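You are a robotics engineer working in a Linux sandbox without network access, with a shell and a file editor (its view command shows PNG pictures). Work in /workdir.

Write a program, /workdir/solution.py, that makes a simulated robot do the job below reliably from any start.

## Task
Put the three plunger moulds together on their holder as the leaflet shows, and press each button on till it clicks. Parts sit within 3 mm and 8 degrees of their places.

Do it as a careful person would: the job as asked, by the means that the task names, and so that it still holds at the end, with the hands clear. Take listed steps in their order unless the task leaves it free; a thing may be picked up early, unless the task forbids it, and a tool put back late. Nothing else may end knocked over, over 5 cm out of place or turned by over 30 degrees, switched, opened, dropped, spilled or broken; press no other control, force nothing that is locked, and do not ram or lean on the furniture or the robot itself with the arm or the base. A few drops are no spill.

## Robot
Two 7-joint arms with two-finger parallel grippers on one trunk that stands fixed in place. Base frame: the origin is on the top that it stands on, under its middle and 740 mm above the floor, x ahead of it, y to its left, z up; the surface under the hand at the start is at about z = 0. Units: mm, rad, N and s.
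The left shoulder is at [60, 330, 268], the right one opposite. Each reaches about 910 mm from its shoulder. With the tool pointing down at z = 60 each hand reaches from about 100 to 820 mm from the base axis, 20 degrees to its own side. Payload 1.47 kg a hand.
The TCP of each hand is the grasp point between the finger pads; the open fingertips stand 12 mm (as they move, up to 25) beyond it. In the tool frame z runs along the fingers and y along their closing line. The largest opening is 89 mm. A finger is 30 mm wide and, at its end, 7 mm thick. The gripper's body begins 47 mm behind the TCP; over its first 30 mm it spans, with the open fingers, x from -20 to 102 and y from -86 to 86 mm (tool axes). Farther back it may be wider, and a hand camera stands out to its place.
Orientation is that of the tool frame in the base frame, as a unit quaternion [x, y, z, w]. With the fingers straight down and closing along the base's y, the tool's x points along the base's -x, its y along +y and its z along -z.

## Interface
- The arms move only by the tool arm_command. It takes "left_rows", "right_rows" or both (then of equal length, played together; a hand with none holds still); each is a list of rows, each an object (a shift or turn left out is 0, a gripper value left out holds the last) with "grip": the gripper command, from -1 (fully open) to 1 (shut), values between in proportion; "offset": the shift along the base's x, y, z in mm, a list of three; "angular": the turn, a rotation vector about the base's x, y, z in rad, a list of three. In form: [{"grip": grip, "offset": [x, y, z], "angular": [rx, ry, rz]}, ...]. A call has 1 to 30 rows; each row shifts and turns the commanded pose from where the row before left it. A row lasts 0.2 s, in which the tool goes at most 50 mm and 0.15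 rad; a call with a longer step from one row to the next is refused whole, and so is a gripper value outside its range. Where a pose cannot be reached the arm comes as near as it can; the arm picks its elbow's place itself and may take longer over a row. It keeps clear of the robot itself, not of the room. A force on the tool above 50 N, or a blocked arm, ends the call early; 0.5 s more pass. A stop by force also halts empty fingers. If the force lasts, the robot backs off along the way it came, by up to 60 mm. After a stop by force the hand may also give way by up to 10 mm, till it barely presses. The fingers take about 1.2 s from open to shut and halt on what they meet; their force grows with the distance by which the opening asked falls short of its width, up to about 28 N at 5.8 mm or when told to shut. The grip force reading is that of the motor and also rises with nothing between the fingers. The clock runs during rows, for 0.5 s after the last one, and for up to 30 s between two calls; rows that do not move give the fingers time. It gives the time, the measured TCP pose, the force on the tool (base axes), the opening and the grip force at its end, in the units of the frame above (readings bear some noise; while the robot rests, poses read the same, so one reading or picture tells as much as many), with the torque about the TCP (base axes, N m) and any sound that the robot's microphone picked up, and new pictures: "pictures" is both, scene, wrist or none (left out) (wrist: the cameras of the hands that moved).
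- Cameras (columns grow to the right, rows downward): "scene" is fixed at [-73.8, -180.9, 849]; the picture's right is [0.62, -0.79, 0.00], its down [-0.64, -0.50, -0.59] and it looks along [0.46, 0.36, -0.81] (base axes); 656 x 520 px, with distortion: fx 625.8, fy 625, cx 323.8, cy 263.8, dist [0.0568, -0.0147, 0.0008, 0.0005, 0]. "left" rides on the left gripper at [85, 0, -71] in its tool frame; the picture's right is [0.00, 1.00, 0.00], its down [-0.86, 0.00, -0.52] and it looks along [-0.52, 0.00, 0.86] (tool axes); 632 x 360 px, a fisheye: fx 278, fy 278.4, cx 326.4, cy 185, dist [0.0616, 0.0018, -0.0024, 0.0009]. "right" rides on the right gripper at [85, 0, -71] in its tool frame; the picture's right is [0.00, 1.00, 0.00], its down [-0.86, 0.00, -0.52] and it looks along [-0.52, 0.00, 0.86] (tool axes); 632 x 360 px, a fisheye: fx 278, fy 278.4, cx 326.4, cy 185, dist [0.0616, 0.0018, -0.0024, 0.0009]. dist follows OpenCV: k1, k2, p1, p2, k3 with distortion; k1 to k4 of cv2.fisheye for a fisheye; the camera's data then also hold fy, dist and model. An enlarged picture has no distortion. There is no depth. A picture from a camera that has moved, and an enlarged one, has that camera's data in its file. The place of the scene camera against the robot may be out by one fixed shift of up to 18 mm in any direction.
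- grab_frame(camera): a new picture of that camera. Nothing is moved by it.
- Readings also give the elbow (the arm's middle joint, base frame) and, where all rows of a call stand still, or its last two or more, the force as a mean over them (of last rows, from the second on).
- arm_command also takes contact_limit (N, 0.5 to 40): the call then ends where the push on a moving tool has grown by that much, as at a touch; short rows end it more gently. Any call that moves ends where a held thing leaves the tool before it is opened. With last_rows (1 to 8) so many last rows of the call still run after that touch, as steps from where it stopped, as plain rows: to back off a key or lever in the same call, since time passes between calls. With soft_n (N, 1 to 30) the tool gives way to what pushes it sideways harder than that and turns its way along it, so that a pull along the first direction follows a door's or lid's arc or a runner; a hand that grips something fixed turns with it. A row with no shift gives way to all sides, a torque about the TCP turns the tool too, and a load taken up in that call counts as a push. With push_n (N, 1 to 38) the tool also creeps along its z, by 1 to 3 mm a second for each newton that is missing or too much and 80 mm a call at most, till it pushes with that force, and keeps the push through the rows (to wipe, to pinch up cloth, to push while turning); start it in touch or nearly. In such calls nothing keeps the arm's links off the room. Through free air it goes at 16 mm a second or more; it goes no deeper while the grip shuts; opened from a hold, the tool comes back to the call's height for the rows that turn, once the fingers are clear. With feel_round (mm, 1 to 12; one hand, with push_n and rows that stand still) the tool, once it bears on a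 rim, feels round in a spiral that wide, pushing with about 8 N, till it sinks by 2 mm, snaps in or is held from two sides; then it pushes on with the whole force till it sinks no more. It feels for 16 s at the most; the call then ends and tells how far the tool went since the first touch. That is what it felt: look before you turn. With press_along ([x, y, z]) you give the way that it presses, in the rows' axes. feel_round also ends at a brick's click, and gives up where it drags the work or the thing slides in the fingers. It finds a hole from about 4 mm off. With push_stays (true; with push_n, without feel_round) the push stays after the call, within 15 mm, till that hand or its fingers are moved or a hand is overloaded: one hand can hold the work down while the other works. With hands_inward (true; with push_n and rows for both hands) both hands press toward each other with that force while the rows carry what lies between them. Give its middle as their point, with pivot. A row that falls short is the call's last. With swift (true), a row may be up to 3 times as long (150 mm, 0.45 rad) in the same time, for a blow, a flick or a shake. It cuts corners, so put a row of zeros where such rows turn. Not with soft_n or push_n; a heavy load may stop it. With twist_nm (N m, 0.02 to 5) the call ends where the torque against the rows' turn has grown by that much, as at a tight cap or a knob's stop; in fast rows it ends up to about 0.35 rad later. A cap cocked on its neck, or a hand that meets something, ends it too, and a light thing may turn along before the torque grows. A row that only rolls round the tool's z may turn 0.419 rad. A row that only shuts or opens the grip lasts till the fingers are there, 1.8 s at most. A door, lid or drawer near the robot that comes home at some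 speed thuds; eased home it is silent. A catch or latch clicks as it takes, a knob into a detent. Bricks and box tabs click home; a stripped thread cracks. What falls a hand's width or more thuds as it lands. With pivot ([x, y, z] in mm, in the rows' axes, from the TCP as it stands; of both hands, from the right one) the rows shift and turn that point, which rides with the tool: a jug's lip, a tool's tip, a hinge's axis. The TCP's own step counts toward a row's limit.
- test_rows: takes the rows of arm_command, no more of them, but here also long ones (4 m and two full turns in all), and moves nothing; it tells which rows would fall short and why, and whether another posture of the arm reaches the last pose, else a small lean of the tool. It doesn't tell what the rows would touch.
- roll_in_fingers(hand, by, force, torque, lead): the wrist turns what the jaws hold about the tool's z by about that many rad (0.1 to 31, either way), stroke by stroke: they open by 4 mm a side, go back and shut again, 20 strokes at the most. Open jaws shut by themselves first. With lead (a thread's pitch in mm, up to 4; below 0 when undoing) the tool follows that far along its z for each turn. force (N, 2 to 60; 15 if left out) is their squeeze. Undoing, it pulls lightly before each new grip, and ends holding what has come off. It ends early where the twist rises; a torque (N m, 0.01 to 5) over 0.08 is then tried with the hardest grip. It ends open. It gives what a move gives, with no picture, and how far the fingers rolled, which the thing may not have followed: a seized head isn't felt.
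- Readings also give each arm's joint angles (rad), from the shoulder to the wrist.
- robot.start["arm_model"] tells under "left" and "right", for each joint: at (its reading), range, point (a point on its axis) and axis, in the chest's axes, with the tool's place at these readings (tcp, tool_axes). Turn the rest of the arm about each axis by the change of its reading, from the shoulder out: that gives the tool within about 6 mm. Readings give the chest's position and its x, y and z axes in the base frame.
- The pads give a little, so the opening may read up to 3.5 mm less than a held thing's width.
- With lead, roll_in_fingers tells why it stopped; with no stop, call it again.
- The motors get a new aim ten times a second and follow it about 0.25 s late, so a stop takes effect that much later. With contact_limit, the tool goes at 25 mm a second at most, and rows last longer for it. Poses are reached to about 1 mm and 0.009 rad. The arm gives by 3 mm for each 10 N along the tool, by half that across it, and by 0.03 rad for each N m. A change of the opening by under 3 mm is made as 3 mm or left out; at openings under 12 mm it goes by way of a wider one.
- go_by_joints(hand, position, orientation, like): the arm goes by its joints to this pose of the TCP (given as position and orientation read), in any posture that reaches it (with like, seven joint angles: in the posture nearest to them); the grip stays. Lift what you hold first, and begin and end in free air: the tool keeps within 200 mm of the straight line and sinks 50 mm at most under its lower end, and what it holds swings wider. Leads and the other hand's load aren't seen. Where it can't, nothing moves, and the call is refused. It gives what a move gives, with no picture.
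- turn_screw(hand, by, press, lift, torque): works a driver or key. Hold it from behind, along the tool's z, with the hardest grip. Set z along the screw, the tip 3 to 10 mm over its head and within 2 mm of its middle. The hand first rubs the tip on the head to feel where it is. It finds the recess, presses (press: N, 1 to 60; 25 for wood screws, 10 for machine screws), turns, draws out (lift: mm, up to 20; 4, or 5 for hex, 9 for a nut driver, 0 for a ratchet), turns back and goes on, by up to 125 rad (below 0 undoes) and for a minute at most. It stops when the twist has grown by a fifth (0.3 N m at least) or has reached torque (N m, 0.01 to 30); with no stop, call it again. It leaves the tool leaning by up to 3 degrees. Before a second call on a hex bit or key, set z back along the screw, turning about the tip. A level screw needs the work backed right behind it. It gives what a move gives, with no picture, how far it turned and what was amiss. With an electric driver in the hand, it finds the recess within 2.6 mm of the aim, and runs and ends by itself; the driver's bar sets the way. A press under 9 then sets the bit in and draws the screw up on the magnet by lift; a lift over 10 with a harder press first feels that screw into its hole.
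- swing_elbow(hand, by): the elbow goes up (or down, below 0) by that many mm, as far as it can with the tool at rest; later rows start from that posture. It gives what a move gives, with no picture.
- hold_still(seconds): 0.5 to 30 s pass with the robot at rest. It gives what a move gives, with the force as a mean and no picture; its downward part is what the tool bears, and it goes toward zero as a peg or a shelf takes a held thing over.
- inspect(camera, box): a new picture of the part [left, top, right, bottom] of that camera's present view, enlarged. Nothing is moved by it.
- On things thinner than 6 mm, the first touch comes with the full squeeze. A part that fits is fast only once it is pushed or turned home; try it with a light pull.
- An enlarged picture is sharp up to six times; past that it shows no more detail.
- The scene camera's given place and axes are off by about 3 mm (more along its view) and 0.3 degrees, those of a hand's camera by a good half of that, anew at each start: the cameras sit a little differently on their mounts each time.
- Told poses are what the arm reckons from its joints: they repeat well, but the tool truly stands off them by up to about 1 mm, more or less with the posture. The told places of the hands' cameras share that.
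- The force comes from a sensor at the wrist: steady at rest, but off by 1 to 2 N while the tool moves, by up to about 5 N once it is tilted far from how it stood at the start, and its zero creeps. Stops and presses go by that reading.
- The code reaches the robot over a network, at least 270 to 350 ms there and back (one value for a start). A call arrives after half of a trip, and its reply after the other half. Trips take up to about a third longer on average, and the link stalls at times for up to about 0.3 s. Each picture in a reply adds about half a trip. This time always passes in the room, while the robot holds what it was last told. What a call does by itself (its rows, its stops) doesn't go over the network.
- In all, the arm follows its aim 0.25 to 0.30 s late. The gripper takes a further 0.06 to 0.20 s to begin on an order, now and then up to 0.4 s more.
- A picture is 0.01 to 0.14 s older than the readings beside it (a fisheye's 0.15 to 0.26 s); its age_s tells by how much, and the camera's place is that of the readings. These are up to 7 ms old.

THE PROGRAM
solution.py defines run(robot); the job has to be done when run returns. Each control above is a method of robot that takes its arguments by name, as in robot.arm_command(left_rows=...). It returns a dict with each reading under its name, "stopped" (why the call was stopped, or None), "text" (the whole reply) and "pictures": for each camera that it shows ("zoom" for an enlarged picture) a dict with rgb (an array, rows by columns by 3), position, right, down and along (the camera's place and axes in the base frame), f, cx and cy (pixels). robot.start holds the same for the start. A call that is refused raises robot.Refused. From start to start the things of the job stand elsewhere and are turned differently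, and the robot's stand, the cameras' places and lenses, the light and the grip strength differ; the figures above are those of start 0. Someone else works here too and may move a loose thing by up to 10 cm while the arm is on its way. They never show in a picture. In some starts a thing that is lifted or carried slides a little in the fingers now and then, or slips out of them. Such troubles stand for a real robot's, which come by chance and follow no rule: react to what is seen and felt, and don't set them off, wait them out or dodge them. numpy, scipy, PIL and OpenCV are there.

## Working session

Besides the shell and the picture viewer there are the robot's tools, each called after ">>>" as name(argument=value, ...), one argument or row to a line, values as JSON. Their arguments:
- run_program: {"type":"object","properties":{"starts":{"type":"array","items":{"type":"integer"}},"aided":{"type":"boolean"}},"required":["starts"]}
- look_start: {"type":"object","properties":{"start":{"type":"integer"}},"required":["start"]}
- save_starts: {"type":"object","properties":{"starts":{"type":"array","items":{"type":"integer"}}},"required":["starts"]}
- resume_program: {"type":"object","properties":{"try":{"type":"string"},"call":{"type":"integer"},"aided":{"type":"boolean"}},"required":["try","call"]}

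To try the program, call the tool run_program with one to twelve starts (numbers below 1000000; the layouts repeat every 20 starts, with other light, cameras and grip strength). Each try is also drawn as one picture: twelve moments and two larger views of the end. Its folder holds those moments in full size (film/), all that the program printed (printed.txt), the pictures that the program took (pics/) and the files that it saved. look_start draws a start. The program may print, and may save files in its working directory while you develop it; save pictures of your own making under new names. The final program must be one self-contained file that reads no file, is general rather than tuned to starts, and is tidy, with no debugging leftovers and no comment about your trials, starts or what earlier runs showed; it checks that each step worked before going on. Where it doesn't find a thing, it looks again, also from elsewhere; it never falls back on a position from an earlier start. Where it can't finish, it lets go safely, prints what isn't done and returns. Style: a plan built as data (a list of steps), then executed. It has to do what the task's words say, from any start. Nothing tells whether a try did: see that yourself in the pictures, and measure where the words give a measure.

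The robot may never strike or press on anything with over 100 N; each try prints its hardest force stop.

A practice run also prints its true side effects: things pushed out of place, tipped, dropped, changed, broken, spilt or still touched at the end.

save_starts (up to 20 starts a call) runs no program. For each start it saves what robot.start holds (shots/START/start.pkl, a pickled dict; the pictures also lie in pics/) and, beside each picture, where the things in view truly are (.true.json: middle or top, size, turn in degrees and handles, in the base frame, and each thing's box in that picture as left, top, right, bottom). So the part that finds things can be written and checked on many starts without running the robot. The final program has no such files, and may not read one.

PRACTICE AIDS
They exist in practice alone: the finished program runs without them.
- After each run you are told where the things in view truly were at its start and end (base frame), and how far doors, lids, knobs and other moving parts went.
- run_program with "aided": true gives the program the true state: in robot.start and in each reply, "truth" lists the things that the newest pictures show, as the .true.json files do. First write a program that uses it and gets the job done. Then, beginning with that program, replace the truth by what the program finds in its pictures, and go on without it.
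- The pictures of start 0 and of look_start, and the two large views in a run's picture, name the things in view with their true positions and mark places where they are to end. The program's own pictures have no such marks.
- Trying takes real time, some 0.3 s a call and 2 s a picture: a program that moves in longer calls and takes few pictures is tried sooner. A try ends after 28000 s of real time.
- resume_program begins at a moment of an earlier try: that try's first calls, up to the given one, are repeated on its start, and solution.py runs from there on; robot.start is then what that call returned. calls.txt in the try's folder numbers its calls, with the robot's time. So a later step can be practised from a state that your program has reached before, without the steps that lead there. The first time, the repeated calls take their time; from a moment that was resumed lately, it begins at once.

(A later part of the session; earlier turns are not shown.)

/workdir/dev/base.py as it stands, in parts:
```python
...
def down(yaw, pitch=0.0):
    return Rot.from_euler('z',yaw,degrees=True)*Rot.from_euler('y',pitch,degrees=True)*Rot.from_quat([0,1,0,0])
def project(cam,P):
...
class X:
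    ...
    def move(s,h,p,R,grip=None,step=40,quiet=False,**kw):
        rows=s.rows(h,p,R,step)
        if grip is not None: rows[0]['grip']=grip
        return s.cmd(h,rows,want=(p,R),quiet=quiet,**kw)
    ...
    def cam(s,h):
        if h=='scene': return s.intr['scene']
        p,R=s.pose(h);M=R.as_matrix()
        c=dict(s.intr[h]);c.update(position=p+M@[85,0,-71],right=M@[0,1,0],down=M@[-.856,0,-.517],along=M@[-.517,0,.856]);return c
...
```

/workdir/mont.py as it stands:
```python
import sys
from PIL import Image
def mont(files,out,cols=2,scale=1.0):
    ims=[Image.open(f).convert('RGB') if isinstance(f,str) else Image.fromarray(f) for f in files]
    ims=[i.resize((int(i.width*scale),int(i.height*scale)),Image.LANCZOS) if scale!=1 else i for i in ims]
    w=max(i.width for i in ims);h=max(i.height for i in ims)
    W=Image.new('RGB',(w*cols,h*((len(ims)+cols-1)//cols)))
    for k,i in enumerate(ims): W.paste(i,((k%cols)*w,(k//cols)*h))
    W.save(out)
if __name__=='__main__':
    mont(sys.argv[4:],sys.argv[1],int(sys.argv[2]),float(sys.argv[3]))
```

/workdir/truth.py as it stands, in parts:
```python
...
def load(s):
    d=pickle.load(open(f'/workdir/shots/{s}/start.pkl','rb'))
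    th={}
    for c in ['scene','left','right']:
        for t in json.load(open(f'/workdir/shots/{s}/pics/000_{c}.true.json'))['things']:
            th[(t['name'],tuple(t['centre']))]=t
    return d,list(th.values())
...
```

View /workdir/pics/a.png

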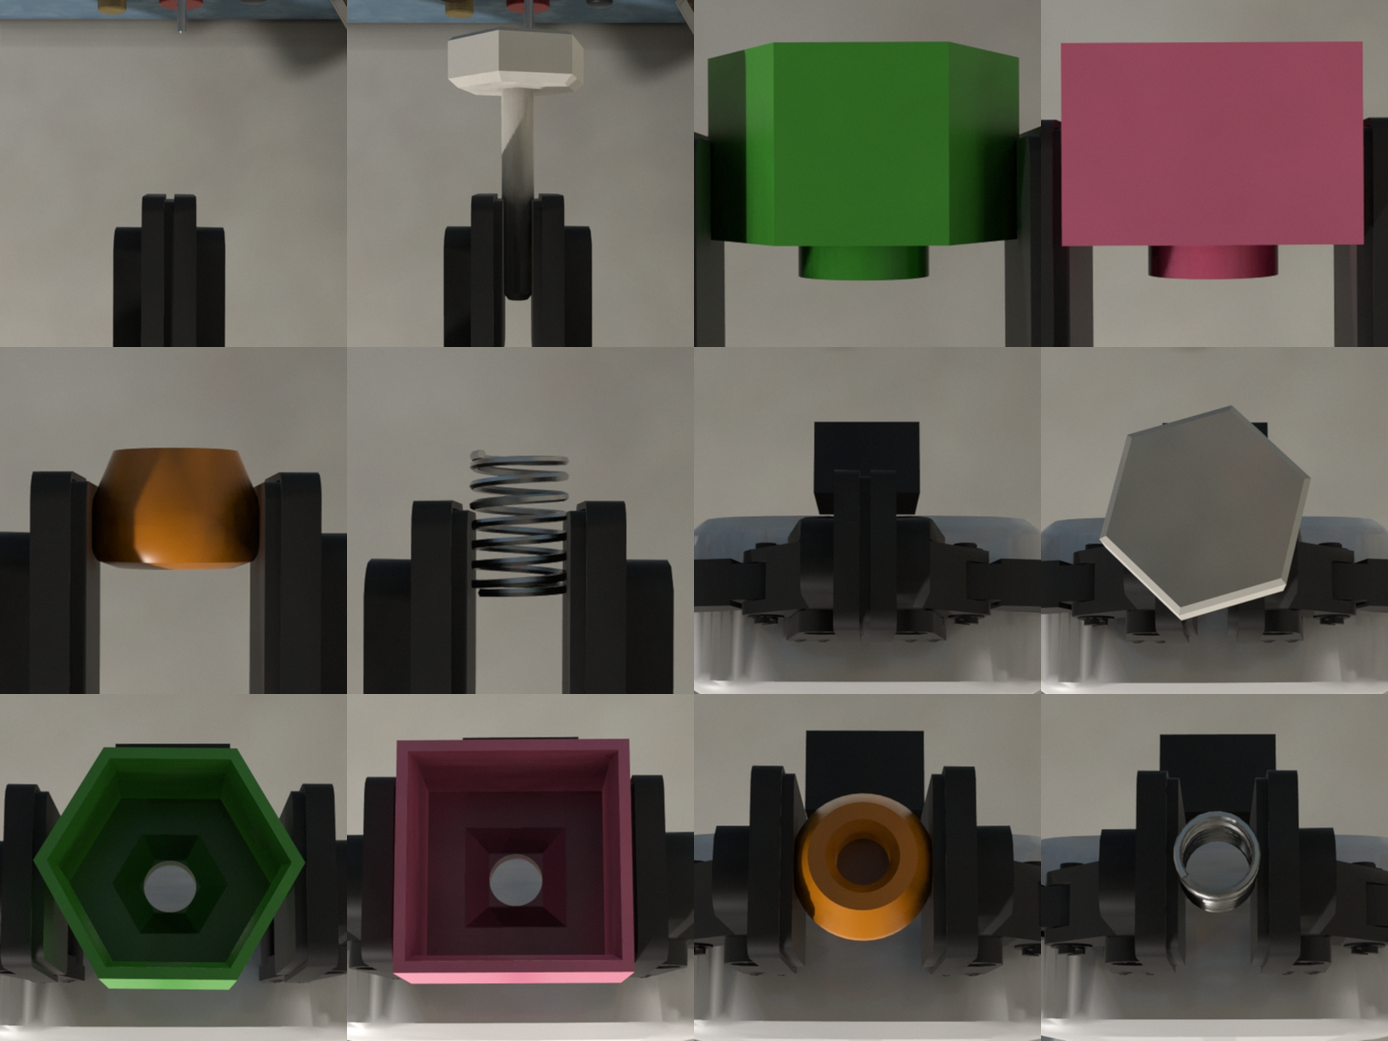

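```bash
cd /workdir; cat > dev/shape.py <<'E'
import numpy as np, cv2
from scipy.spatial.transform import Rotation as Rot
from scipy.ndimage import map_coordinates
ROUND = 48

def unit(v):
    return v / (np.linalg.norm(v, axis=-1, keepdims=True) + 1e-12)

class Shape:
    def __init__(self, pieces, holes=(), spacing=1.2):
        self.planes, rows = [], []
        for piece in pieces:
            rows += self._edges(*piece, spacing=spacing, solid=True)
        for hole in holes:
            rows += self._edges(*hole, spacing=spacing, solid=False)
        self.point, self.tangent, self.side_a, self.side_b, self.crease, self.owner = (np.array(c) for c in zip(*rows))

    def _edges(self, sides, profile, shift=0.0, *, spacing, solid):
        turn = 2*np.pi*np.arange(sides)/sides
        out = np.c_[np.cos(turn), np.sin(turn)]
        grow = 1/np.cos(np.pi/sides) if sides < ROUND else 1.0
        corner = np.c_[np.cos(turn+np.pi/sides), np.sin(turn+np.pi/sides)]*grow
        rings = [np.c_[r*corner+[shift,0], np.full(sides, z)] for r, z in profile]
        up = np.tile([0,0,1.0], (sides,1))
        bands = [unit(np.c_[out*(z1-z0), np.full(sides, r0-r1)]) for (r0,z0),(r1,z1) in zip(profile, profile[1:])]
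        faces = [-up if solid else up] + bands + [up]
        owner = len(self.planes) if solid else -1
        if solid:
            normal = np.vstack(faces)
            self.planes.append((normal, (normal*np.vstack([rings[0]]+rings)).sum(1)))
        rows = []
        def line(p, q, a, b, crease):
            n = max(1, round(np.linalg.norm(q-p)/spacing))
            rows.extend((p+(q-p)*(i+.5)/n, unit(q-p), a, b, crease, owner) for i in range(n))
        for k, ring in enumerate(rings):
            for i in range(sides):
                a, b = faces[k][i], faces[k+1][i]
                line(ring[i-1], ring[i], a, b, not solid or a@b < .85)
                if k and solid:
                    line(rings[k-1][i], ring[i], a, faces[k][(i+1)%sides], sides < ROUND)
        return rows

def hidden(planes, eye, points):
    normal, offset = planes
    at_eye = normal@eye - offset
    at_pts = points@normal.T - offset
    with np.errstate(divide='ignore', invalid='ignore'):
        t = at_eye/(at_eye-at_pts)
    enter = np.where((at_eye > 0), np.where(at_pts < 0, t, 2), 0).max(1)
    leave = np.where((at_eye <= 0) & (at_pts > 0), t, 1).min(1)
    return enter < leave - 1e-4

def visible(shape, R, p, cam):
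    eye = R.T@(cam['position']-p)
    ray = eye - shape.point
    a = (ray*shape.side_a).sum(1) > 0
    b = (ray*shape.side_b).sum(1) > 0
    keep = (a != b) | (a & b & shape.crease)
    for i, planes in enumerate(shape.planes):
        test = keep & (shape.owner != i)
        keep[test] = ~hidden(planes, eye, shape.point[test] + [0,0,.02])
    return keep, a != b
E
cat > dev/dims.py <<'E'
import sys,pickle; sys.path.insert(0,'/workdir/dev'); sys.path.insert(0,'/workdir')
from base import *; from shape import *
from mont import mont
def L(run,n):
    d=pickle.load(open(f'/workdir/runs/{run}/{n}.pkl','rb')); return d['cam'],d['r']
ims=[]
for n in ['hs_side','hc_side','b_side','sp_side','b_under','hs_under']:
    c,r=L('005_start0',n)
    p=np.array(r['right_position']);R=Rot.from_quat(r['right_orientation'])
    im=c['rgb'].copy()
    if 'under' in n:
        z0={'b_under':28.7,'hs_under':63.2}[n]
        for i in range(-18,19):
            for j in range(-18,19):
                u=project(c,p+R.apply([i,j,z0]))[0]; cv2.circle(im,(int(round(u[0])),int(round(u[1]))),2 if i%5==0 and j%5==0 else 0,(255,255,0),-1)
    else:
        k=2 if n=='hs_side' else 1
        for i in range(-22,23,k):
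            for j in range(-10,70,k):
                u=project(c,p+R.apply([0,i,j]))[0]; cv2.circle(im,(int(round(u[0])),int(round(u[1]))),2 if i%(5*k)==0 and j%(5*k)==0 else 0,(255,255,0),-1)
    print(n,c['f'],np.linalg.norm(c['position']-p))
    ims.append(np.clip(255*(im/255.)**.7,0,255).astype(np.uint8))
mont(ims[:4],'/workdir/pics/a.png',2,1);mont(ims[4:],'/workdir/pics/b.png',2,1)
E
python3 dev/dims.py
```

```text
hs_side 1237.6 170.92559784888863
hc_side 2196.6 169.73594198047743
b_side 2200.0 170.20061692015102
sp_side 2200.0 170.6323826241666
b_under 1881.1 191.83125397077504
hs_under 1878.6 225.31211685126928
```

View /workdir/pics/a.png

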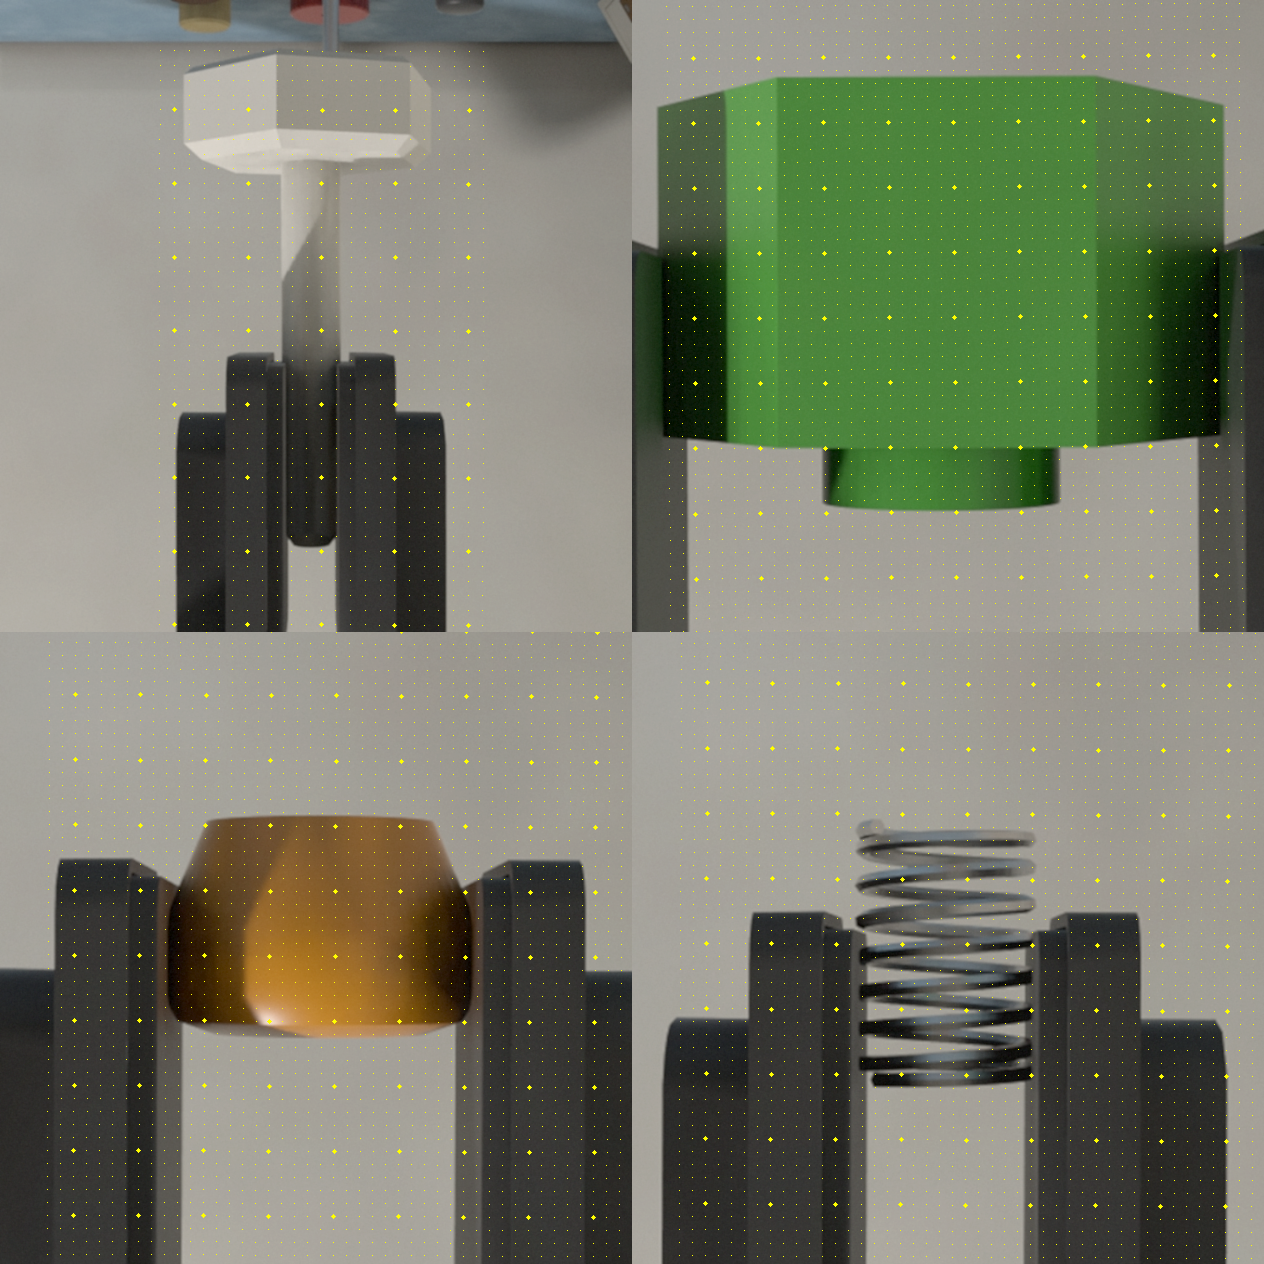

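```bash
cd /workdir; cat > dev/fit.py <<'E'
import numpy as np, cv2
from scipy.spatial.transform import Rotation as Rot
from scipy.ndimage import map_coordinates
from shape import *
from base import project

def tensor(rgb, sigma):
    im = cv2.GaussianBlur(np.log(rgb.astype(np.float32)+15), (0,0), sigma)
    grey = im.mean(2, keepdims=True)
    im = np.dstack([grey, 1.5*(im-grey)])
    gx = cv2.Sobel(im, cv2.CV_32F, 1, 0)/8*sigma; gy = cv2.Sobel(im, cv2.CV_32F, 0, 1)/8*sigma
    return np.dstack([(gx*gx).sum(2), (gx*gy).sum(2), (gy*gy).sum(2)])

def outline(shape, R, p, cam, keep=None):
    if keep is None: keep, sil = visible(shape, R, p, cam)
    P = shape.point[keep]@R.T+p
    uv = project(cam, P); t = unit(project(cam, P+.05*shape.tangent[keep]@R.T)-uv)
    return P, uv, np.c_[-t[:,1], t[:,0]]

def strength(S, uv, n):
    s = cv2.remap(S, uv[...,0].astype(np.float32), uv[...,1].astype(np.float32), cv2.INTER_LINEAR)
    c, d = (n[:,0]**2-n[:,1]**2)[:,None], (2*n[:,0]*n[:,1])[:,None]
    return np.sqrt(np.maximum(0, (s[...,0]-s[...,2])*c + 2*s[...,1]*d))

def score(shape,R,p,cam,S,c=0.03):
    P,uv,n=outline(shape,R,p,cam)
    e=strength(S,uv[:,None],n)[:,0]
    return (e/(e+c)).mean()

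def draw(im,shape,R,p,cam,col=(255,0,0)):
    P,uv,n=outline(shape,R,p,cam)
    im=im.copy()
    for u in uv: cv2.circle(im,(int(round(u[0])),int(round(u[1]))),1,col,-1)
    return im
def Rz(d): return Rot.from_euler('z',d,degrees=True).as_matrix()
E
cat > dev/dims2.py <<'E'
import sys,pickle; sys.path.insert(0,'/workdir/dev'); sys.path.insert(0,'/workdir')
from fit import *
from mont import mont
from scipy.optimize import minimize
def L(run,n):
    d=pickle.load(open(f'/workdir/runs/{run}/{n}.pkl','rb')); return d['cam'],d['r']
def stamp(s): return lambda d: Shape([(s,[(d[0]-.8,0),(d[0],.8),(d[0],d[1]),(d[2],d[3])]),(ROUND,[(d[4],d[3]),(d[4],d[5]),(d[6],64)])])
def cup(s): return lambda d: Shape([(s,[(d[0],0),(d[0],d[1])]),(ROUND,[(d[2],d[1]),(d[2],30)])],[(ROUND,[(d[3],30)])])
def button(d): return Shape([(ROUND,[(8.8,0),(11.6,6),(d[0],9),(d[0],d[1]),(d[2],16)])])
T={'rs':([340,365],-35,stamp(ROUND),[15,10,13,12,4,62.5,2.6]),'ss':([460,303],-176,stamp(4),[15,10,13,12,4,62.5,2.6]),'hs':([159,63],14,stamp(6),[15,10,13,12,4,62.5,2.6]),
'hc':([413,204],88,cup(6),[18.5,26,9,4.6]),'rc':([431,3],0,cup(ROUND),[18.2,26,9,4.6]),'sc':([234,36],-37,cup(4),[18.5,26,9,4.6]),'b':([435,103],0,button,[12,14,11])}
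ims=[]
for n in sys.argv[1:]:
    xy,yaw,mk,d=T[n]
    cams=[L('004_start0',f'{n}_{y}')[0] for y in (-10,-100)]
    d=np.array(d,float); sh=mk(d)
    poses=[np.array([*xy,0,yaw],float) for c in cams]
    for sg in (8,4,2,1.3,1.3):
        Ss=[tensor(c['rgb'],sg) for c in cams]
        for i,c in enumerate(cams):
            f=lambda q:-score(sh,Rz(q[3]),q[:3],c,Ss[i],.05)
            q=poses[i]
            if sg==8:
                q=min((q+[a,b,0,0] for a in np.arange(-4,4.1,.7) for b in np.arange(-4,4.1,.7)),key=f)
            poses[i]=minimize(f,q,method='Nelder-Mead',options=dict(initial_simplex=q+np.vstack([np.zeros(4),np.eye(4)*sg*.1]),xatol=.01,fatol=1e-4)).x
        if sg<=2:
            def g(d):
                s=mk(d); return -sum(score(s,Rz(q[3]),q[:3],c,S,.05) for q,c,S in zip(poses,cams,Ss))
            d=minimize(g,d,method='Nelder-Mead',options=dict(initial_simplex=d+np.vstack([np.zeros(len(d)),np.eye(len(d))*.3]),xatol=.02,fatol=1e-4,maxfev=250)).x; sh=mk(d)
    print(n,d.round(2),[(q-[*xy,0,yaw]).round(2) for q in poses])
    ims+=[draw(c['rgb'],sh,Rz(q[3]),q[:3],c) for q,c in zip(poses,cams)]
mont(ims,f'/workdir/pics/d_{sys.argv[1]}.png',3,.75)
E
(time python3 dev/dims2.py hs ss rs) & python3 dev/dims2.py hc rc sc b; wait
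```

```text
hc [18.48 25.08  8.98  4.71] [array([ 0.13, -1.07,  2.35,  0.17]), array([-0.3 ,  0.87,  2.27,  0.19])]
rc [18.23 24.84  8.92  4.64] [array([-1.12, -1.36,  4.01,  0.7 ]), array([-0.21,  1.34,  4.08, -1.62])]
sc [18.48 25.16  8.98  4.71] [array([-0.69, -1.17,  2.41, -0.26]), array([-0.98,  0.62,  2.25, -0.17])]
b [12.33 14.03 11.15] [array([ 2.63, -1.81, -4.19,  0.75]), array([-1.49, -2.21, -4.16,  2.38])]
hs [15.07 10.17 13.06 12.08  4.05 61.95  2.62] [array([ 0.66, -1.29,  0.83, -0.49]), array([-0.75,  0.25,  1.24, -0.01])]
ss [15.15 10.16 13.1  12.02  4.07 62.05  2.55] [array([ 0.73, -1.53,  0.45, -0.22]), array([ 0.29, -1.19,  0.24, -0.3 ])]
rs [15.07 10.13 13.09 12.09  4.06 61.9   2.56] [array([ 1.12, -0.85,  0.95,  0.38]), array([ 0.49, -0.89,  0.82,  2.07])]
real	0m41.244s
user	0m40.965s
sys	0m0.164s
```

View /workdir/pics/d_hs.png

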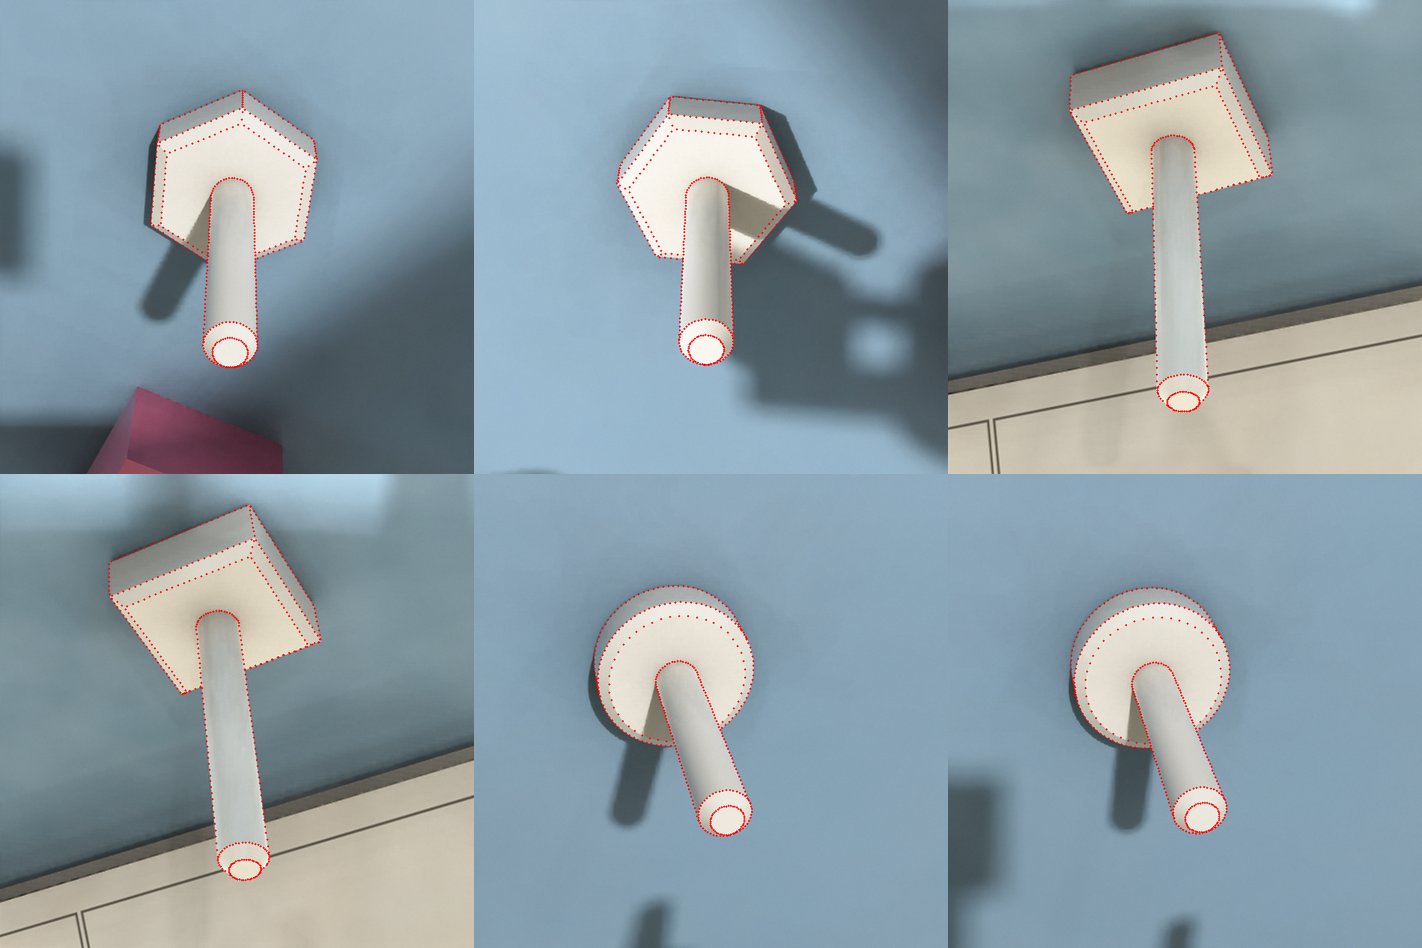

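```bash
cd /workdir; cat > dev/dims3.py <<'E'
import sys,pickle; sys.path.insert(0,'/workdir/dev'); sys.path.insert(0,'/workdir')
from fit import *
from mont import mont
from scipy.optimize import minimize
def L(run,n):
    d=pickle.load(open(f'/workdir/runs/{run}/{n}.pkl','rb')); return d['cam'],d['r']
def NM(f,q,st,**k):
    return minimize(f,q,method='Nelder-Mead',options=dict(initial_simplex=q+np.vstack([np.zeros(len(q)),np.eye(len(q))*st]),xatol=.01,fatol=1e-5,**k)).x
def cup(s): return lambda d: Shape([(s,[(d[0],0),(d[0],d[1])]),(ROUND,[(d[2],d[1]),(d[2],d[4])])],[(ROUND,[(d[3],d[4])])])
if sys.argv[1]=='cups':
  T={'hc':([413,204],88,cup(6),[18.65,25,9,4.7,30]),'rc':([431,3],0,cup(ROUND),[18.65,25,9,4.7,30]),'sc':([234,36],-37,cup(4),[18.65,25,9,4.7,30])}
  for n in T:
    xy,yaw,mk,d=T[n]
    cams=[L('004_start0',f'{n}_{y}')[0] for y in (-10,-100)]
    d=np.array(d,float); sh=mk(d)
    poses=[np.array([*xy,yaw],float) for c in cams]
    for sg in (8,4,2,1.3,1.3):
        Ss=[tensor(c['rgb'],sg) for c in cams]
        for i,c in enumerate(cams):
            f=lambda q:-score(sh,Rz(q[2]),[*q[:2],.8],c,Ss[i],.05)
            poses[i]=NM(f,poses[i],sg*.1)
        if sg<=2:
            def g(d):
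                s=mk(d); return -sum(score(s,Rz(q[2]),[*q[:2],.8],c,S,.05) for q,c,S in zip(poses,cams,Ss))
            d=NM(g,d,.2,maxfev=200); sh=mk(d)
    print(n,d.round(2),[(q-[*xy,yaw]).round(2) for q in poses])
  # button silhouette from the side
  for n in ['b_side']:
    c,r=L('005_start0',n); im=c['rgb'].astype(float)
    m=(im[...,0]>1.35*im[...,2]+3)&(im[...,0]>12)
    dist=np.dot(np.array(r['right_position'])-c['position'],c['along']); k=dist/c['f']
    ys=np.where(m[:,300:340].all(1))[0]
    print('mm/px',k,ys.min(),ys.max())
    for y in range(ys.min()+4,ys.max(),8):
        xs=np.where(m[y,160:480])[0]; print(round((y-ys.min()-5)*k,2),round((xs.max()-xs.min()+1)*k/2,2),end=' | ')
else:
  # holder: rectify each view on planes and triangulate by eye
  ims=[]
  for yaw in (0,-90,-180):
    c,r=L('004_start0',f'holder_{yaw}')
    X,Y=np.meshgrid(np.arange(20,260,.2),np.arange(300,380,.2))
    uv=project(c,np.c_[Y.ravel(),X.ravel(),np.full(X.size,14)]).reshape(*X.shape,2).astype(np.float32)
    im=cv2.remap(c['rgb'],uv[...,0],uv[...,1],cv2.INTER_CUBIC)
    im[::50,::5]=255;im[::5,::50]=255
    ims.append(im)
  mont(ims,'/workdir/pics/a.png',1,1)
E
python3 dev/dims3.py holder & python3 dev/dims3.py cups; wait
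```

```text
hc [18.7  25.07  9.07  4.75 30.13] [array([ 1.07, -1.24,  0.19]), array([-0.45,  0.01,  0.25])]
rc [18.7  24.85  9.11  4.76 30.14] [array([ 0.73, -1.74,  1.45]), array([-0.56, -0.55,  0.72])]
sc [18.7  25.11  9.07  4.74 30.14] [array([ 0.27, -1.37, -0.26]), array([-1.15, -0.26, -0.22])]
mm/px 0.07690545 184 404
-0.08 8.31 | 0.54 8.88 | 1.15 9.11 | 1.77 9.34 | 2.38 9.57 | 3.0 9.81 | 3.61 10.04 | 4.23 10.31 | 4.85 12.3 | 5.46 12.27 | 6.08 12.3 | 6.69 12.3 | 7.31 12.3 | 7.92 12.3 | 8.54 12.3 | 9.15 12.3 | 9.77 12.3 | 10.38 12.3 | 11.0 12.3 | 11.61 12.3 | 12.23 12.3 | 12.84 12.3 | 13.46 12.3 | 14.07 12.3 | 14.69 12.3 | 15.3 12.04 | 15.92 7.84 | 
```

View /workdir/pics/a.png

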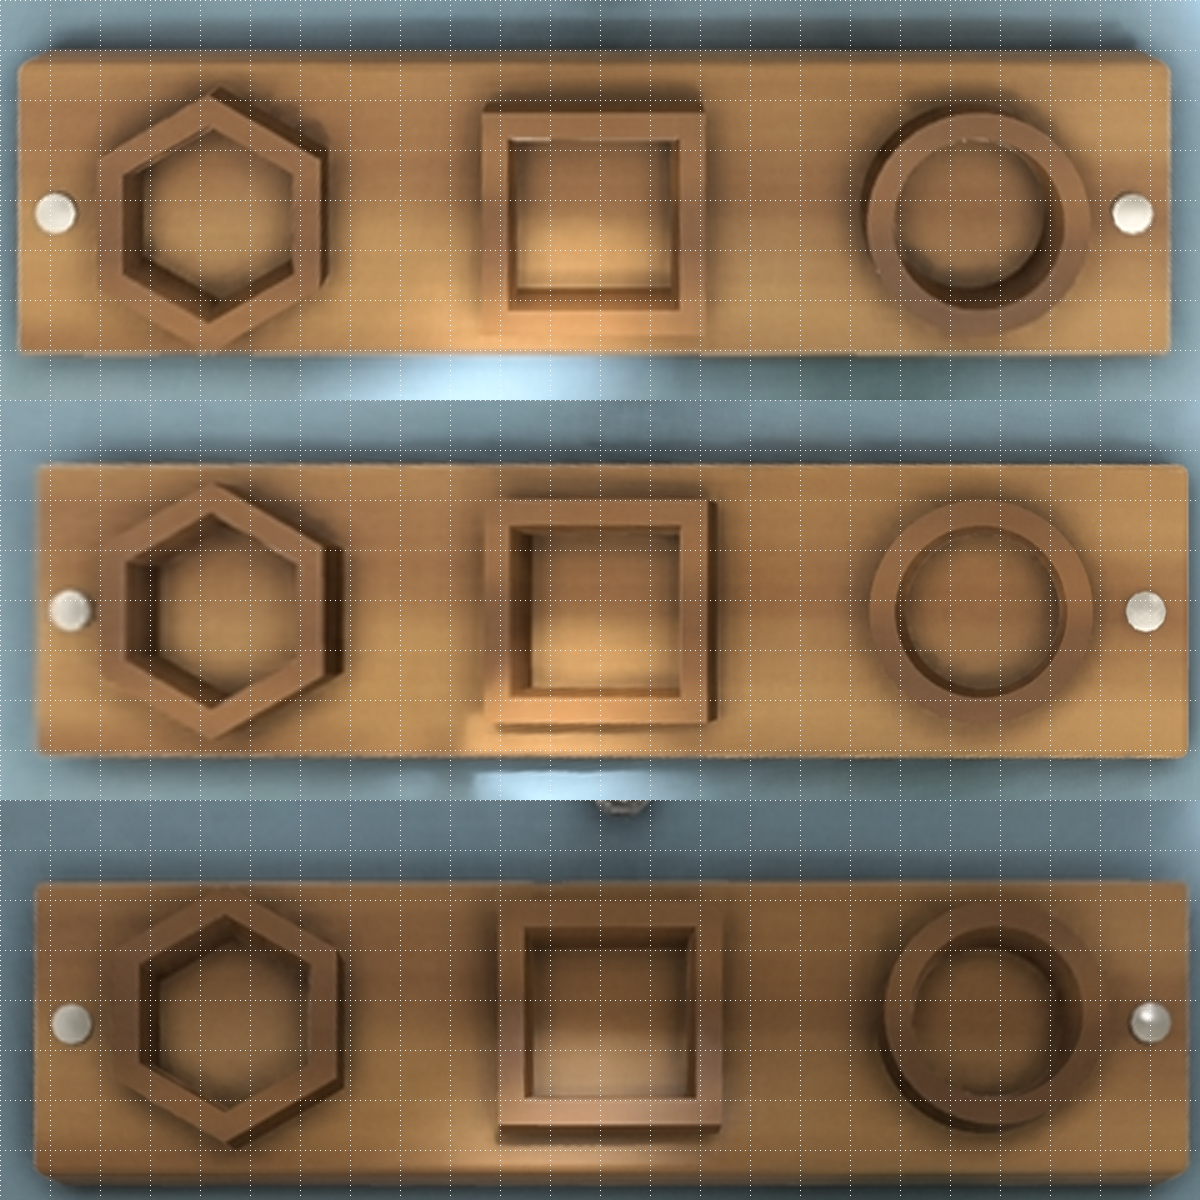

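```bash
cd /workdir; python3 - <<'E'
s=open('dev/shape.py').read()
s=s.replace("shift=0.0, *,","shift=0.0, stretch=0.0, *,")
s=s.replace("np.c_[r*corner+[shift,0], np.full(sides, z)]","np.c_[r*corner+np.sign(corner)*[stretch,0]+[shift,0], np.full(sides, z)]")
open('dev/shape.py','w').write(s)
E
cat > dev/dims4.py <<'E'
import sys,pickle; sys.path.insert(0,'/workdir/dev'); sys.path.insert(0,'/workdir')
from fit import *
from mont import mont
from scipy.optimize import minimize
def L(run,n):
    d=pickle.load(open(f'/workdir/runs/{run}/{n}.pkl','rb')); return d['cam'],d['r']
def NM(f,q,st,**k):
    return minimize(f,q,method='Nelder-Mead',options=dict(initial_simplex=q+np.vstack([np.zeros(len(q)),np.eye(len(q))*st]),xatol=.01,fatol=1e-5,**k)).x
def mk(d):
    t,h,ro,ri,sp,hw,hl=d
    S=((ROUND,sp),(4,0),(6,-sp))
    return Shape([(4,[(hw,0),(hw,t)],0,hl-hw)]+[(s,[(ro,t),(ro,h)],x) for s,x in S],[(s,[(ri,h)],x) for s,x in S],spacing=2)
views=[[L('004_start0',f'{n}_{y}')[0] for n in ('seatR','seatS','seatH','holder')] for y in (0,-90,-180)]
best=[]
for h0,t0 in ((15,10),(17,12),(19,13)):
  k=(180-h0)/(180-13.2)
  d=np.array([t0,h0,22.3*k,17*k,76.8*k,29.8,118]); sh=mk(d)
  poses=[np.array([342,141,90.]) for v in views]
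  for sg in (6,3,1.5,1.3):
    Ss=[[tensor(c['rgb'],max(1,sg*c['f']/1400)) for c in v] for v in views]
    def sc(s,q,v,S): return sum(score(s,Rz(q[2]),[*q[:2],.8],c,SS,.05) for c,SS in zip(v,S))
    for i,v in enumerate(views):
        f=lambda q:-sc(sh,q,v,Ss[i])
        if sg==6: poses[i]=min((poses[i]+[a,b,0] for a in np.arange(-3,3.1,1) for b in np.arange(-3,3.1,1)),key=f)
        poses[i]=NM(f,poses[i],sg*.1,maxfev=60)
    def g(d):
        s=mk(d); return -sum(sc(s,q,v,S) for q,v,S in zip(poses,views,Ss))
    d=NM(g,d,.1*sg,maxfev=120); sh=mk(d)
  print(g(d),d.round(2),[q.round(2) for q in poses],flush=True); best.append((g(d),list(d),poses))
_,d,poses=min(best); sh=mk(d)
mont([draw(c['rgb'],sh,Rz(q[2]),[*q[:2],.8],c) for q,v in zip(poses[:2],views) for c in v[:3]],'/workdir/pics/a.png',3,.75)
E
time python3 dev/dims4.py
```

```text
-3.4476595972072146 [  9.64  15.18  22.04  17.02  76.2   29.64 117.71] [array([343.92, 138.79,  90.01]), array([342.29, 139.98,  89.95]), array([343.41, 141.88,  90.12])]
-3.3923823932435004 [ 11.18  16.64  21.85  16.86  75.53  29.35 116.65] [array([343.13, 138.82,  90.01]), array([342.26, 140.75,  89.96]), array([344.13, 141.87,  90.12])]
-3.3514811041485792 [ 13.51  18.98  21.53  16.62  74.46  29.   115.22] [array([341.85, 138.85,  90.01]), array([342.22, 141.96,  89.96]), array([345.28, 141.86,  90.12])]
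real	0m59.766s
user	0m59.669s
sys	0m0.248s
```

View /workdir/pics/a.png

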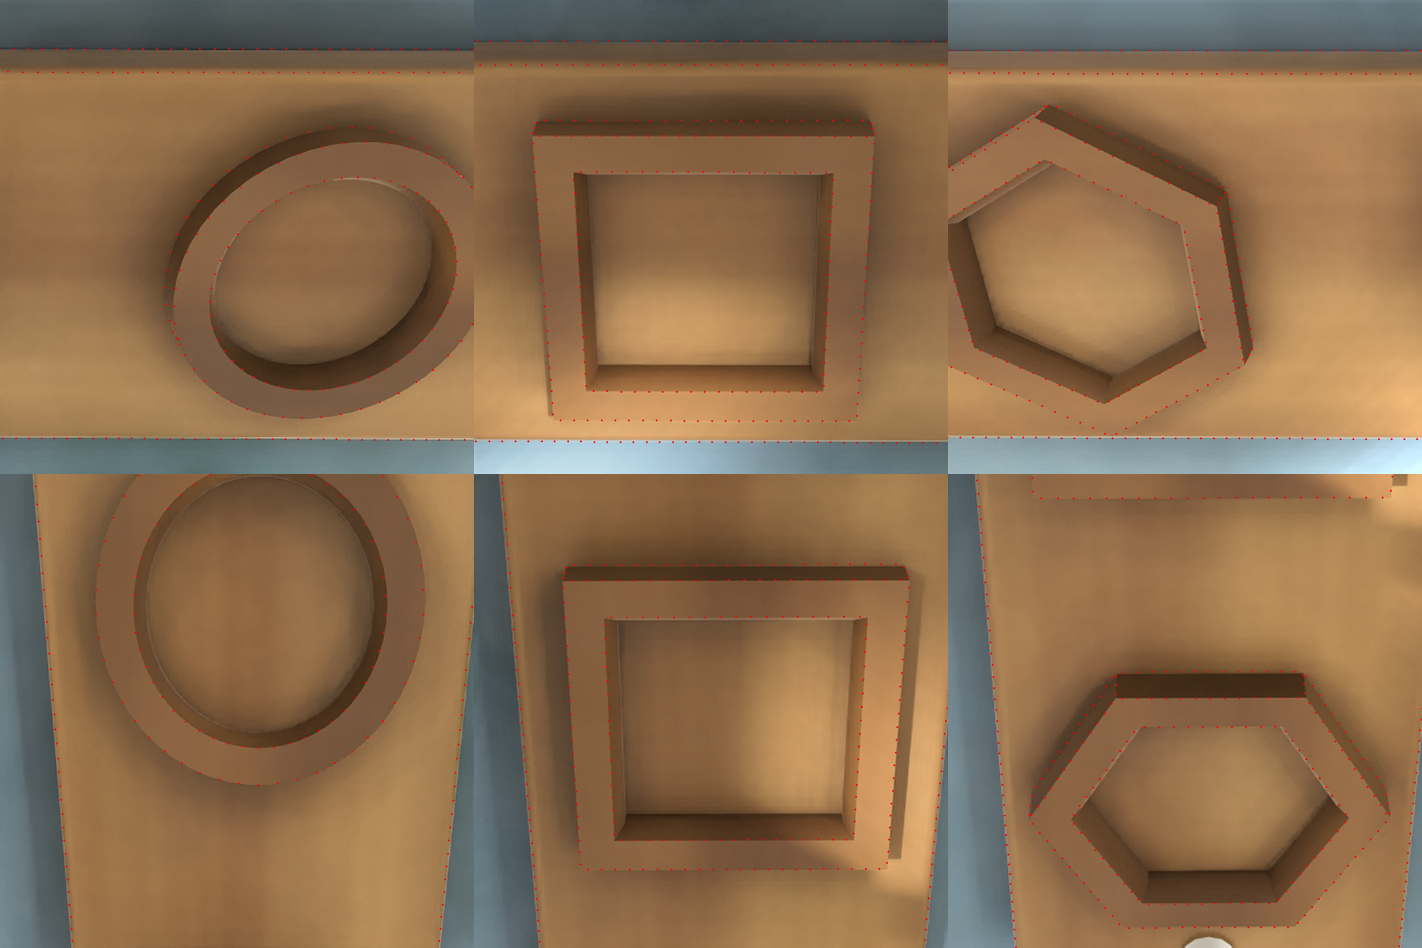

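```bash
cd /workdir; cat > dev/e4.py <<'E'
import time
def run(robot):
    x=X(robot)
    B={'left':np.array([60,330.]),'right':np.array([60,-330.])}
    def head(h,p): d=np.array(p[:2])-B[h]; return np.degrees(np.arctan2(d[1],d[0]))
    def park(h):
        s=1 if h=='left' else -1
        x.move(h,[330,s*560,300],down(head(h,[330,s*560])-100))
        x.move(h,[220,s*830,300],down(head(h,[220,s*830])-100))
    x.move('right',[400,-250,300],down(-60));x.move('left',[400,430,300],down(-60))
    spots={'right':[(70,226),(96,228),(118,196),(69,86),(75,56),(109,46),(63,-98),(93,-149),(153,-200),(183,284),(201,384),(330,370)],
           'left':[(118,196),(69,86),(75,56),(109,46),(63,-98),(93,-149),(153,-200),(183,284),(201,384),(238,366),(200,469)]}
    for h,o in (('right','left'),('left','right')):
        park(o)
        p0=np.array([330,60 if h=='right' else 100,200.]);y0=head(h,p0)-180
        x.move(h,[380,-100 if h=='right' else 300,250],down(y0+(40 if h=='right' else 70)))
        x.move(h,p0,down(y0))
        for sp in spots[h]:
            print('==',h,sp,'r',np.hypot(*(sp-B[h])).round(),'head',round(head(h,sp)))
            for pitch in (-25,0,25,45):
                line=''
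                for rel in range(-330,-29,30):
                    y=head(h,sp)+rel
                    ax=Rot.from_euler('z',y,degrees=True).apply([0,1,0])
                    rows=[{'angular':[0,0,float(np.radians(y-y0))],'grip':0.1,'offset':[float(v) for v in (np.array([*sp,200])-p0)*.3]},{'angular':[float(v) for v in ax*np.radians(pitch)],'offset':[float(v) for v in (np.array([*sp,140])-p0)-(np.array([*sp,200])-p0)*.3]},{'offset':[0,0,-108]}]
                    r=robot.test_rows(**{h+'_rows':rows}); t=r['text']
                    ok='short' not in t
                    line+='O' if ok else ('b' if "robot's body" in t else 'a' if 'other arm' in t else 'j' if 'joint' in t else 'r' if 'reach' in t.split(';')[0] else '?')
                    line+=' ' if ok or 'no clear posture' in t else '+'
                    x.log.append((h,sp,pitch,rel,t))
                print('%4d'%pitch,line)
    pickle.dump(x.log,open('log.pkl','wb'))
E
cat dev/base.py dev/e4.py > solution.py
```

```text
(no output)
```

>>> run_program(
  starts=[0],
  aided=true,
)

```text
start 0: the program ran to its end; ended at 366 s after 1022 calls; force stops 1, the hardest at 50 N; side effects: none; picture: runs/006_start0/film.png
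truly, at the start (base frame, mm): round stamp middle [340.0, 365.0, 32.0], turned -35.0 degrees; round mould cup middle [431.0, 3.0, 15.0], turned 162.0 degrees; mould spring middle [70.0, 226.0, 10.0], turned -170.0 degrees; square stamp middle [460.0, 303.0, 32.0], turned -176.0 degrees; square mould cup middle [234.0, 36.0, 15.0], turned -37.0 degrees; mould spring middle [287.0, 143.0, 10.0], turned -127.0 degrees; hexagon stamp middle [159.0, 63.0, 32.0], turned 14.0 degrees; hexagon mould cup middle [413.0, 204.0, 15.0], turned 88.0 degrees; mould spring middle [69.0, 86.0, 10.0], turned 9.0 degrees; mould button middle [435.0, 103.0, 8.0], turned -148.0 degrees; mould button middle [263.0, 193.0, 8.0], turned -82.0 degrees; mould button middle [316.0, -27.0, 8.0], turned -133.0 degrees; leaflet middle [622.0, 140.0, 133.0], turned -90.0 degrees; press barrel middle [433.0, -240.0, 44.0], turned -90.0 degrees; press die middle [343.0, -190.0, 4.0], turned -90.0 degrees; press die middle [343.0, -265.0, 4.0], turned -90.0 degrees
truly, at the end (base frame, mm): round stamp middle [340.0, 365.0, 32.0], turned -35.0 degrees; round mould cup middle [431.0, 3.0, 15.0], turned 162.0 degrees; mould spring middle [70.0, 226.0, 10.0], turned -170.0 degrees; square stamp middle [460.0, 303.0, 32.0], turned -176.0 degrees; square mould cup middle [234.0, 36.0, 15.0], turned -37.0 degrees; mould spring middle [287.0, 143.0, 10.0], turned -127.0 degrees; hexagon stamp middle [159.0, 63.0, 32.0], turned 14.0 degrees; hexagon mould cup middle [413.0, 204.0, 15.0], turned 88.0 degrees; mould spring middle [69.0, 86.0, 10.0], turned 9.0 degrees; mould button middle [435.0, 103.0, 8.0], turned -148.0 degrees; mould button middle [263.0, 193.0, 8.0], turned -82.0 degrees; mould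 button middle [316.0, -27.0, 8.0], turned -133.0 degrees; leaflet middle [622.0, 140.0, 133.0], turned -90.0 degrees; press piston middle [338.0, -505.0, 35.0], turned -90.0 degrees; press die middle [343.0, -190.0, 4.0], turned -90.0 degrees; press die middle [258.0, -190.0, 4.0], turned -90.0 degrees
 ? ? ? a+O O O O ? ? ? 
  45 ? ? a a a O O O ? ? ? 
right [330.2, -559.1, 298.6] ('err', [0.2, 0.9, -1.4], [-0.07, -0.15, 0.3]) None t 195.7 F [0.4, 0.3, 0.2] w 88.8 0.1 q [-0.28, -0.46, -0.35, 2.25, -0.15, 1.33, -1.25] 
right [284.7, -670.7, 299.8] ('err', [64.7, 159.3, -0.2], [0.12, -0.11, 19.08]) stopped in row 5 (right hand): the force on the tool passed its limit at 50 N (the readings are from after the stop); the commanded pose is now the measured one t 197.5 F [-0.5, 3.0, 0.3] w 88.8 0.1 q [-0.38, -0.28, -0.54, 2.08, -0.15, 1.31, -1.33] 
left [379.5, 301.8, 250.0] ('err', [-0.5, 1.8, 0.0], [0.28, -0.16, -0.03]) None t 202.3 F [-0.4, 0.0, -0.1] w 88.8 0.0 q [-0.16, -0.55, 0.21, 2.47, 0.11, 1.21, 0.5] 
left [328.8, 100.8, 200.2] ('err', [-1.2, 0.8, 0.2], [0.1, -0.4, -0.43]) None t 205.1 F [-0.3, 0.3, 0.1] w 88.8 0.1 q [0.27, -0.4, 0.41, 2.49, 0.18, 1.03, -0.15] 
== left (118, 196) r 146.0 head -67
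 -25 b b b O O O O O b b b 
   0 b j b j+j+j+j+j b j+b 
  25 O O b b b b j b b O O 
  45 O O b b b b b b O O O 
== left (69, 86) r 244.0 head -88
 -25 j+b O b b O b b O O j+
   0 O b O O b O O b O O O 
  25 b b O O j+j+j+b O b b 
  45 b b O O j b j+b b b b 
== left (75, 56) r 274.0 head -87
 -25 b b b b b b b b O O b+
   0 b b O b b b b b O O O 
  25 b b O O O b b b b b b 
  45 b b O O j+j j b b b b 
== left (109, 46) r 288.0 head -80
 -25 b O b b O b O O O O O 
   0 O O b O O O O O O O O 
  25 O O O O O O b O b b O 
  45 O O O O b+j j b b b b 
== left (63, -98) r 428.0 head -90
 -25 b b b O a+a a O O O b 
   0 b O O b O O O O O b O 
  25 a O O O b O b b b O b+
  45 a O O O b b b b b O b+
== left (93, -149) r 480.0 head -86
 -25 O O O a a a a a+O O O 
   0 O O O O a+a+O a+a+O a+
  25 a a+O O a+a+a+O O a+a 
  45 a O O O O O b b O b+a 
== left (153, -200) r 538.0 head -80
 -25 a+a a a a a a O O O O 
   0 a a a a a a a a a a a 
  25 a O a+a+a+O a+a a a a 
  45 b O O O O O O a a a a 
== left (183, 284) r 131.0 head -21
 -25 j b b b O O O b b b b 
   0 b b b b b+b+j+b b b b 
  25 O b b b b j j b b b O 
  45 O b b b b j j b b b O 
== left (201, 384) r 151.0 head 21
 -25 j b b O O O O O b j b 
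   0 b j+b j j+j+j+j+b j b 
  25 O O b b j j j b b O O 
  45 O O b+b j j b b b O O 
== left (238, 366) r 182.0 head 11
 -25 j j+O O O O O O O j+b 
   0 O O O O O O O O O b+b+
  25 O O O j+j j j j+O O O 
  45 O O O j b j j b O O O 
== left (200, 469) r 197.0 head 45
 -25 j j+O O O O O O O b+b+
   0 O O O O O O O O O O b+
  25 O O O b+j+j j+j+O O b+
  45 O O O b+j j j O O O O
```

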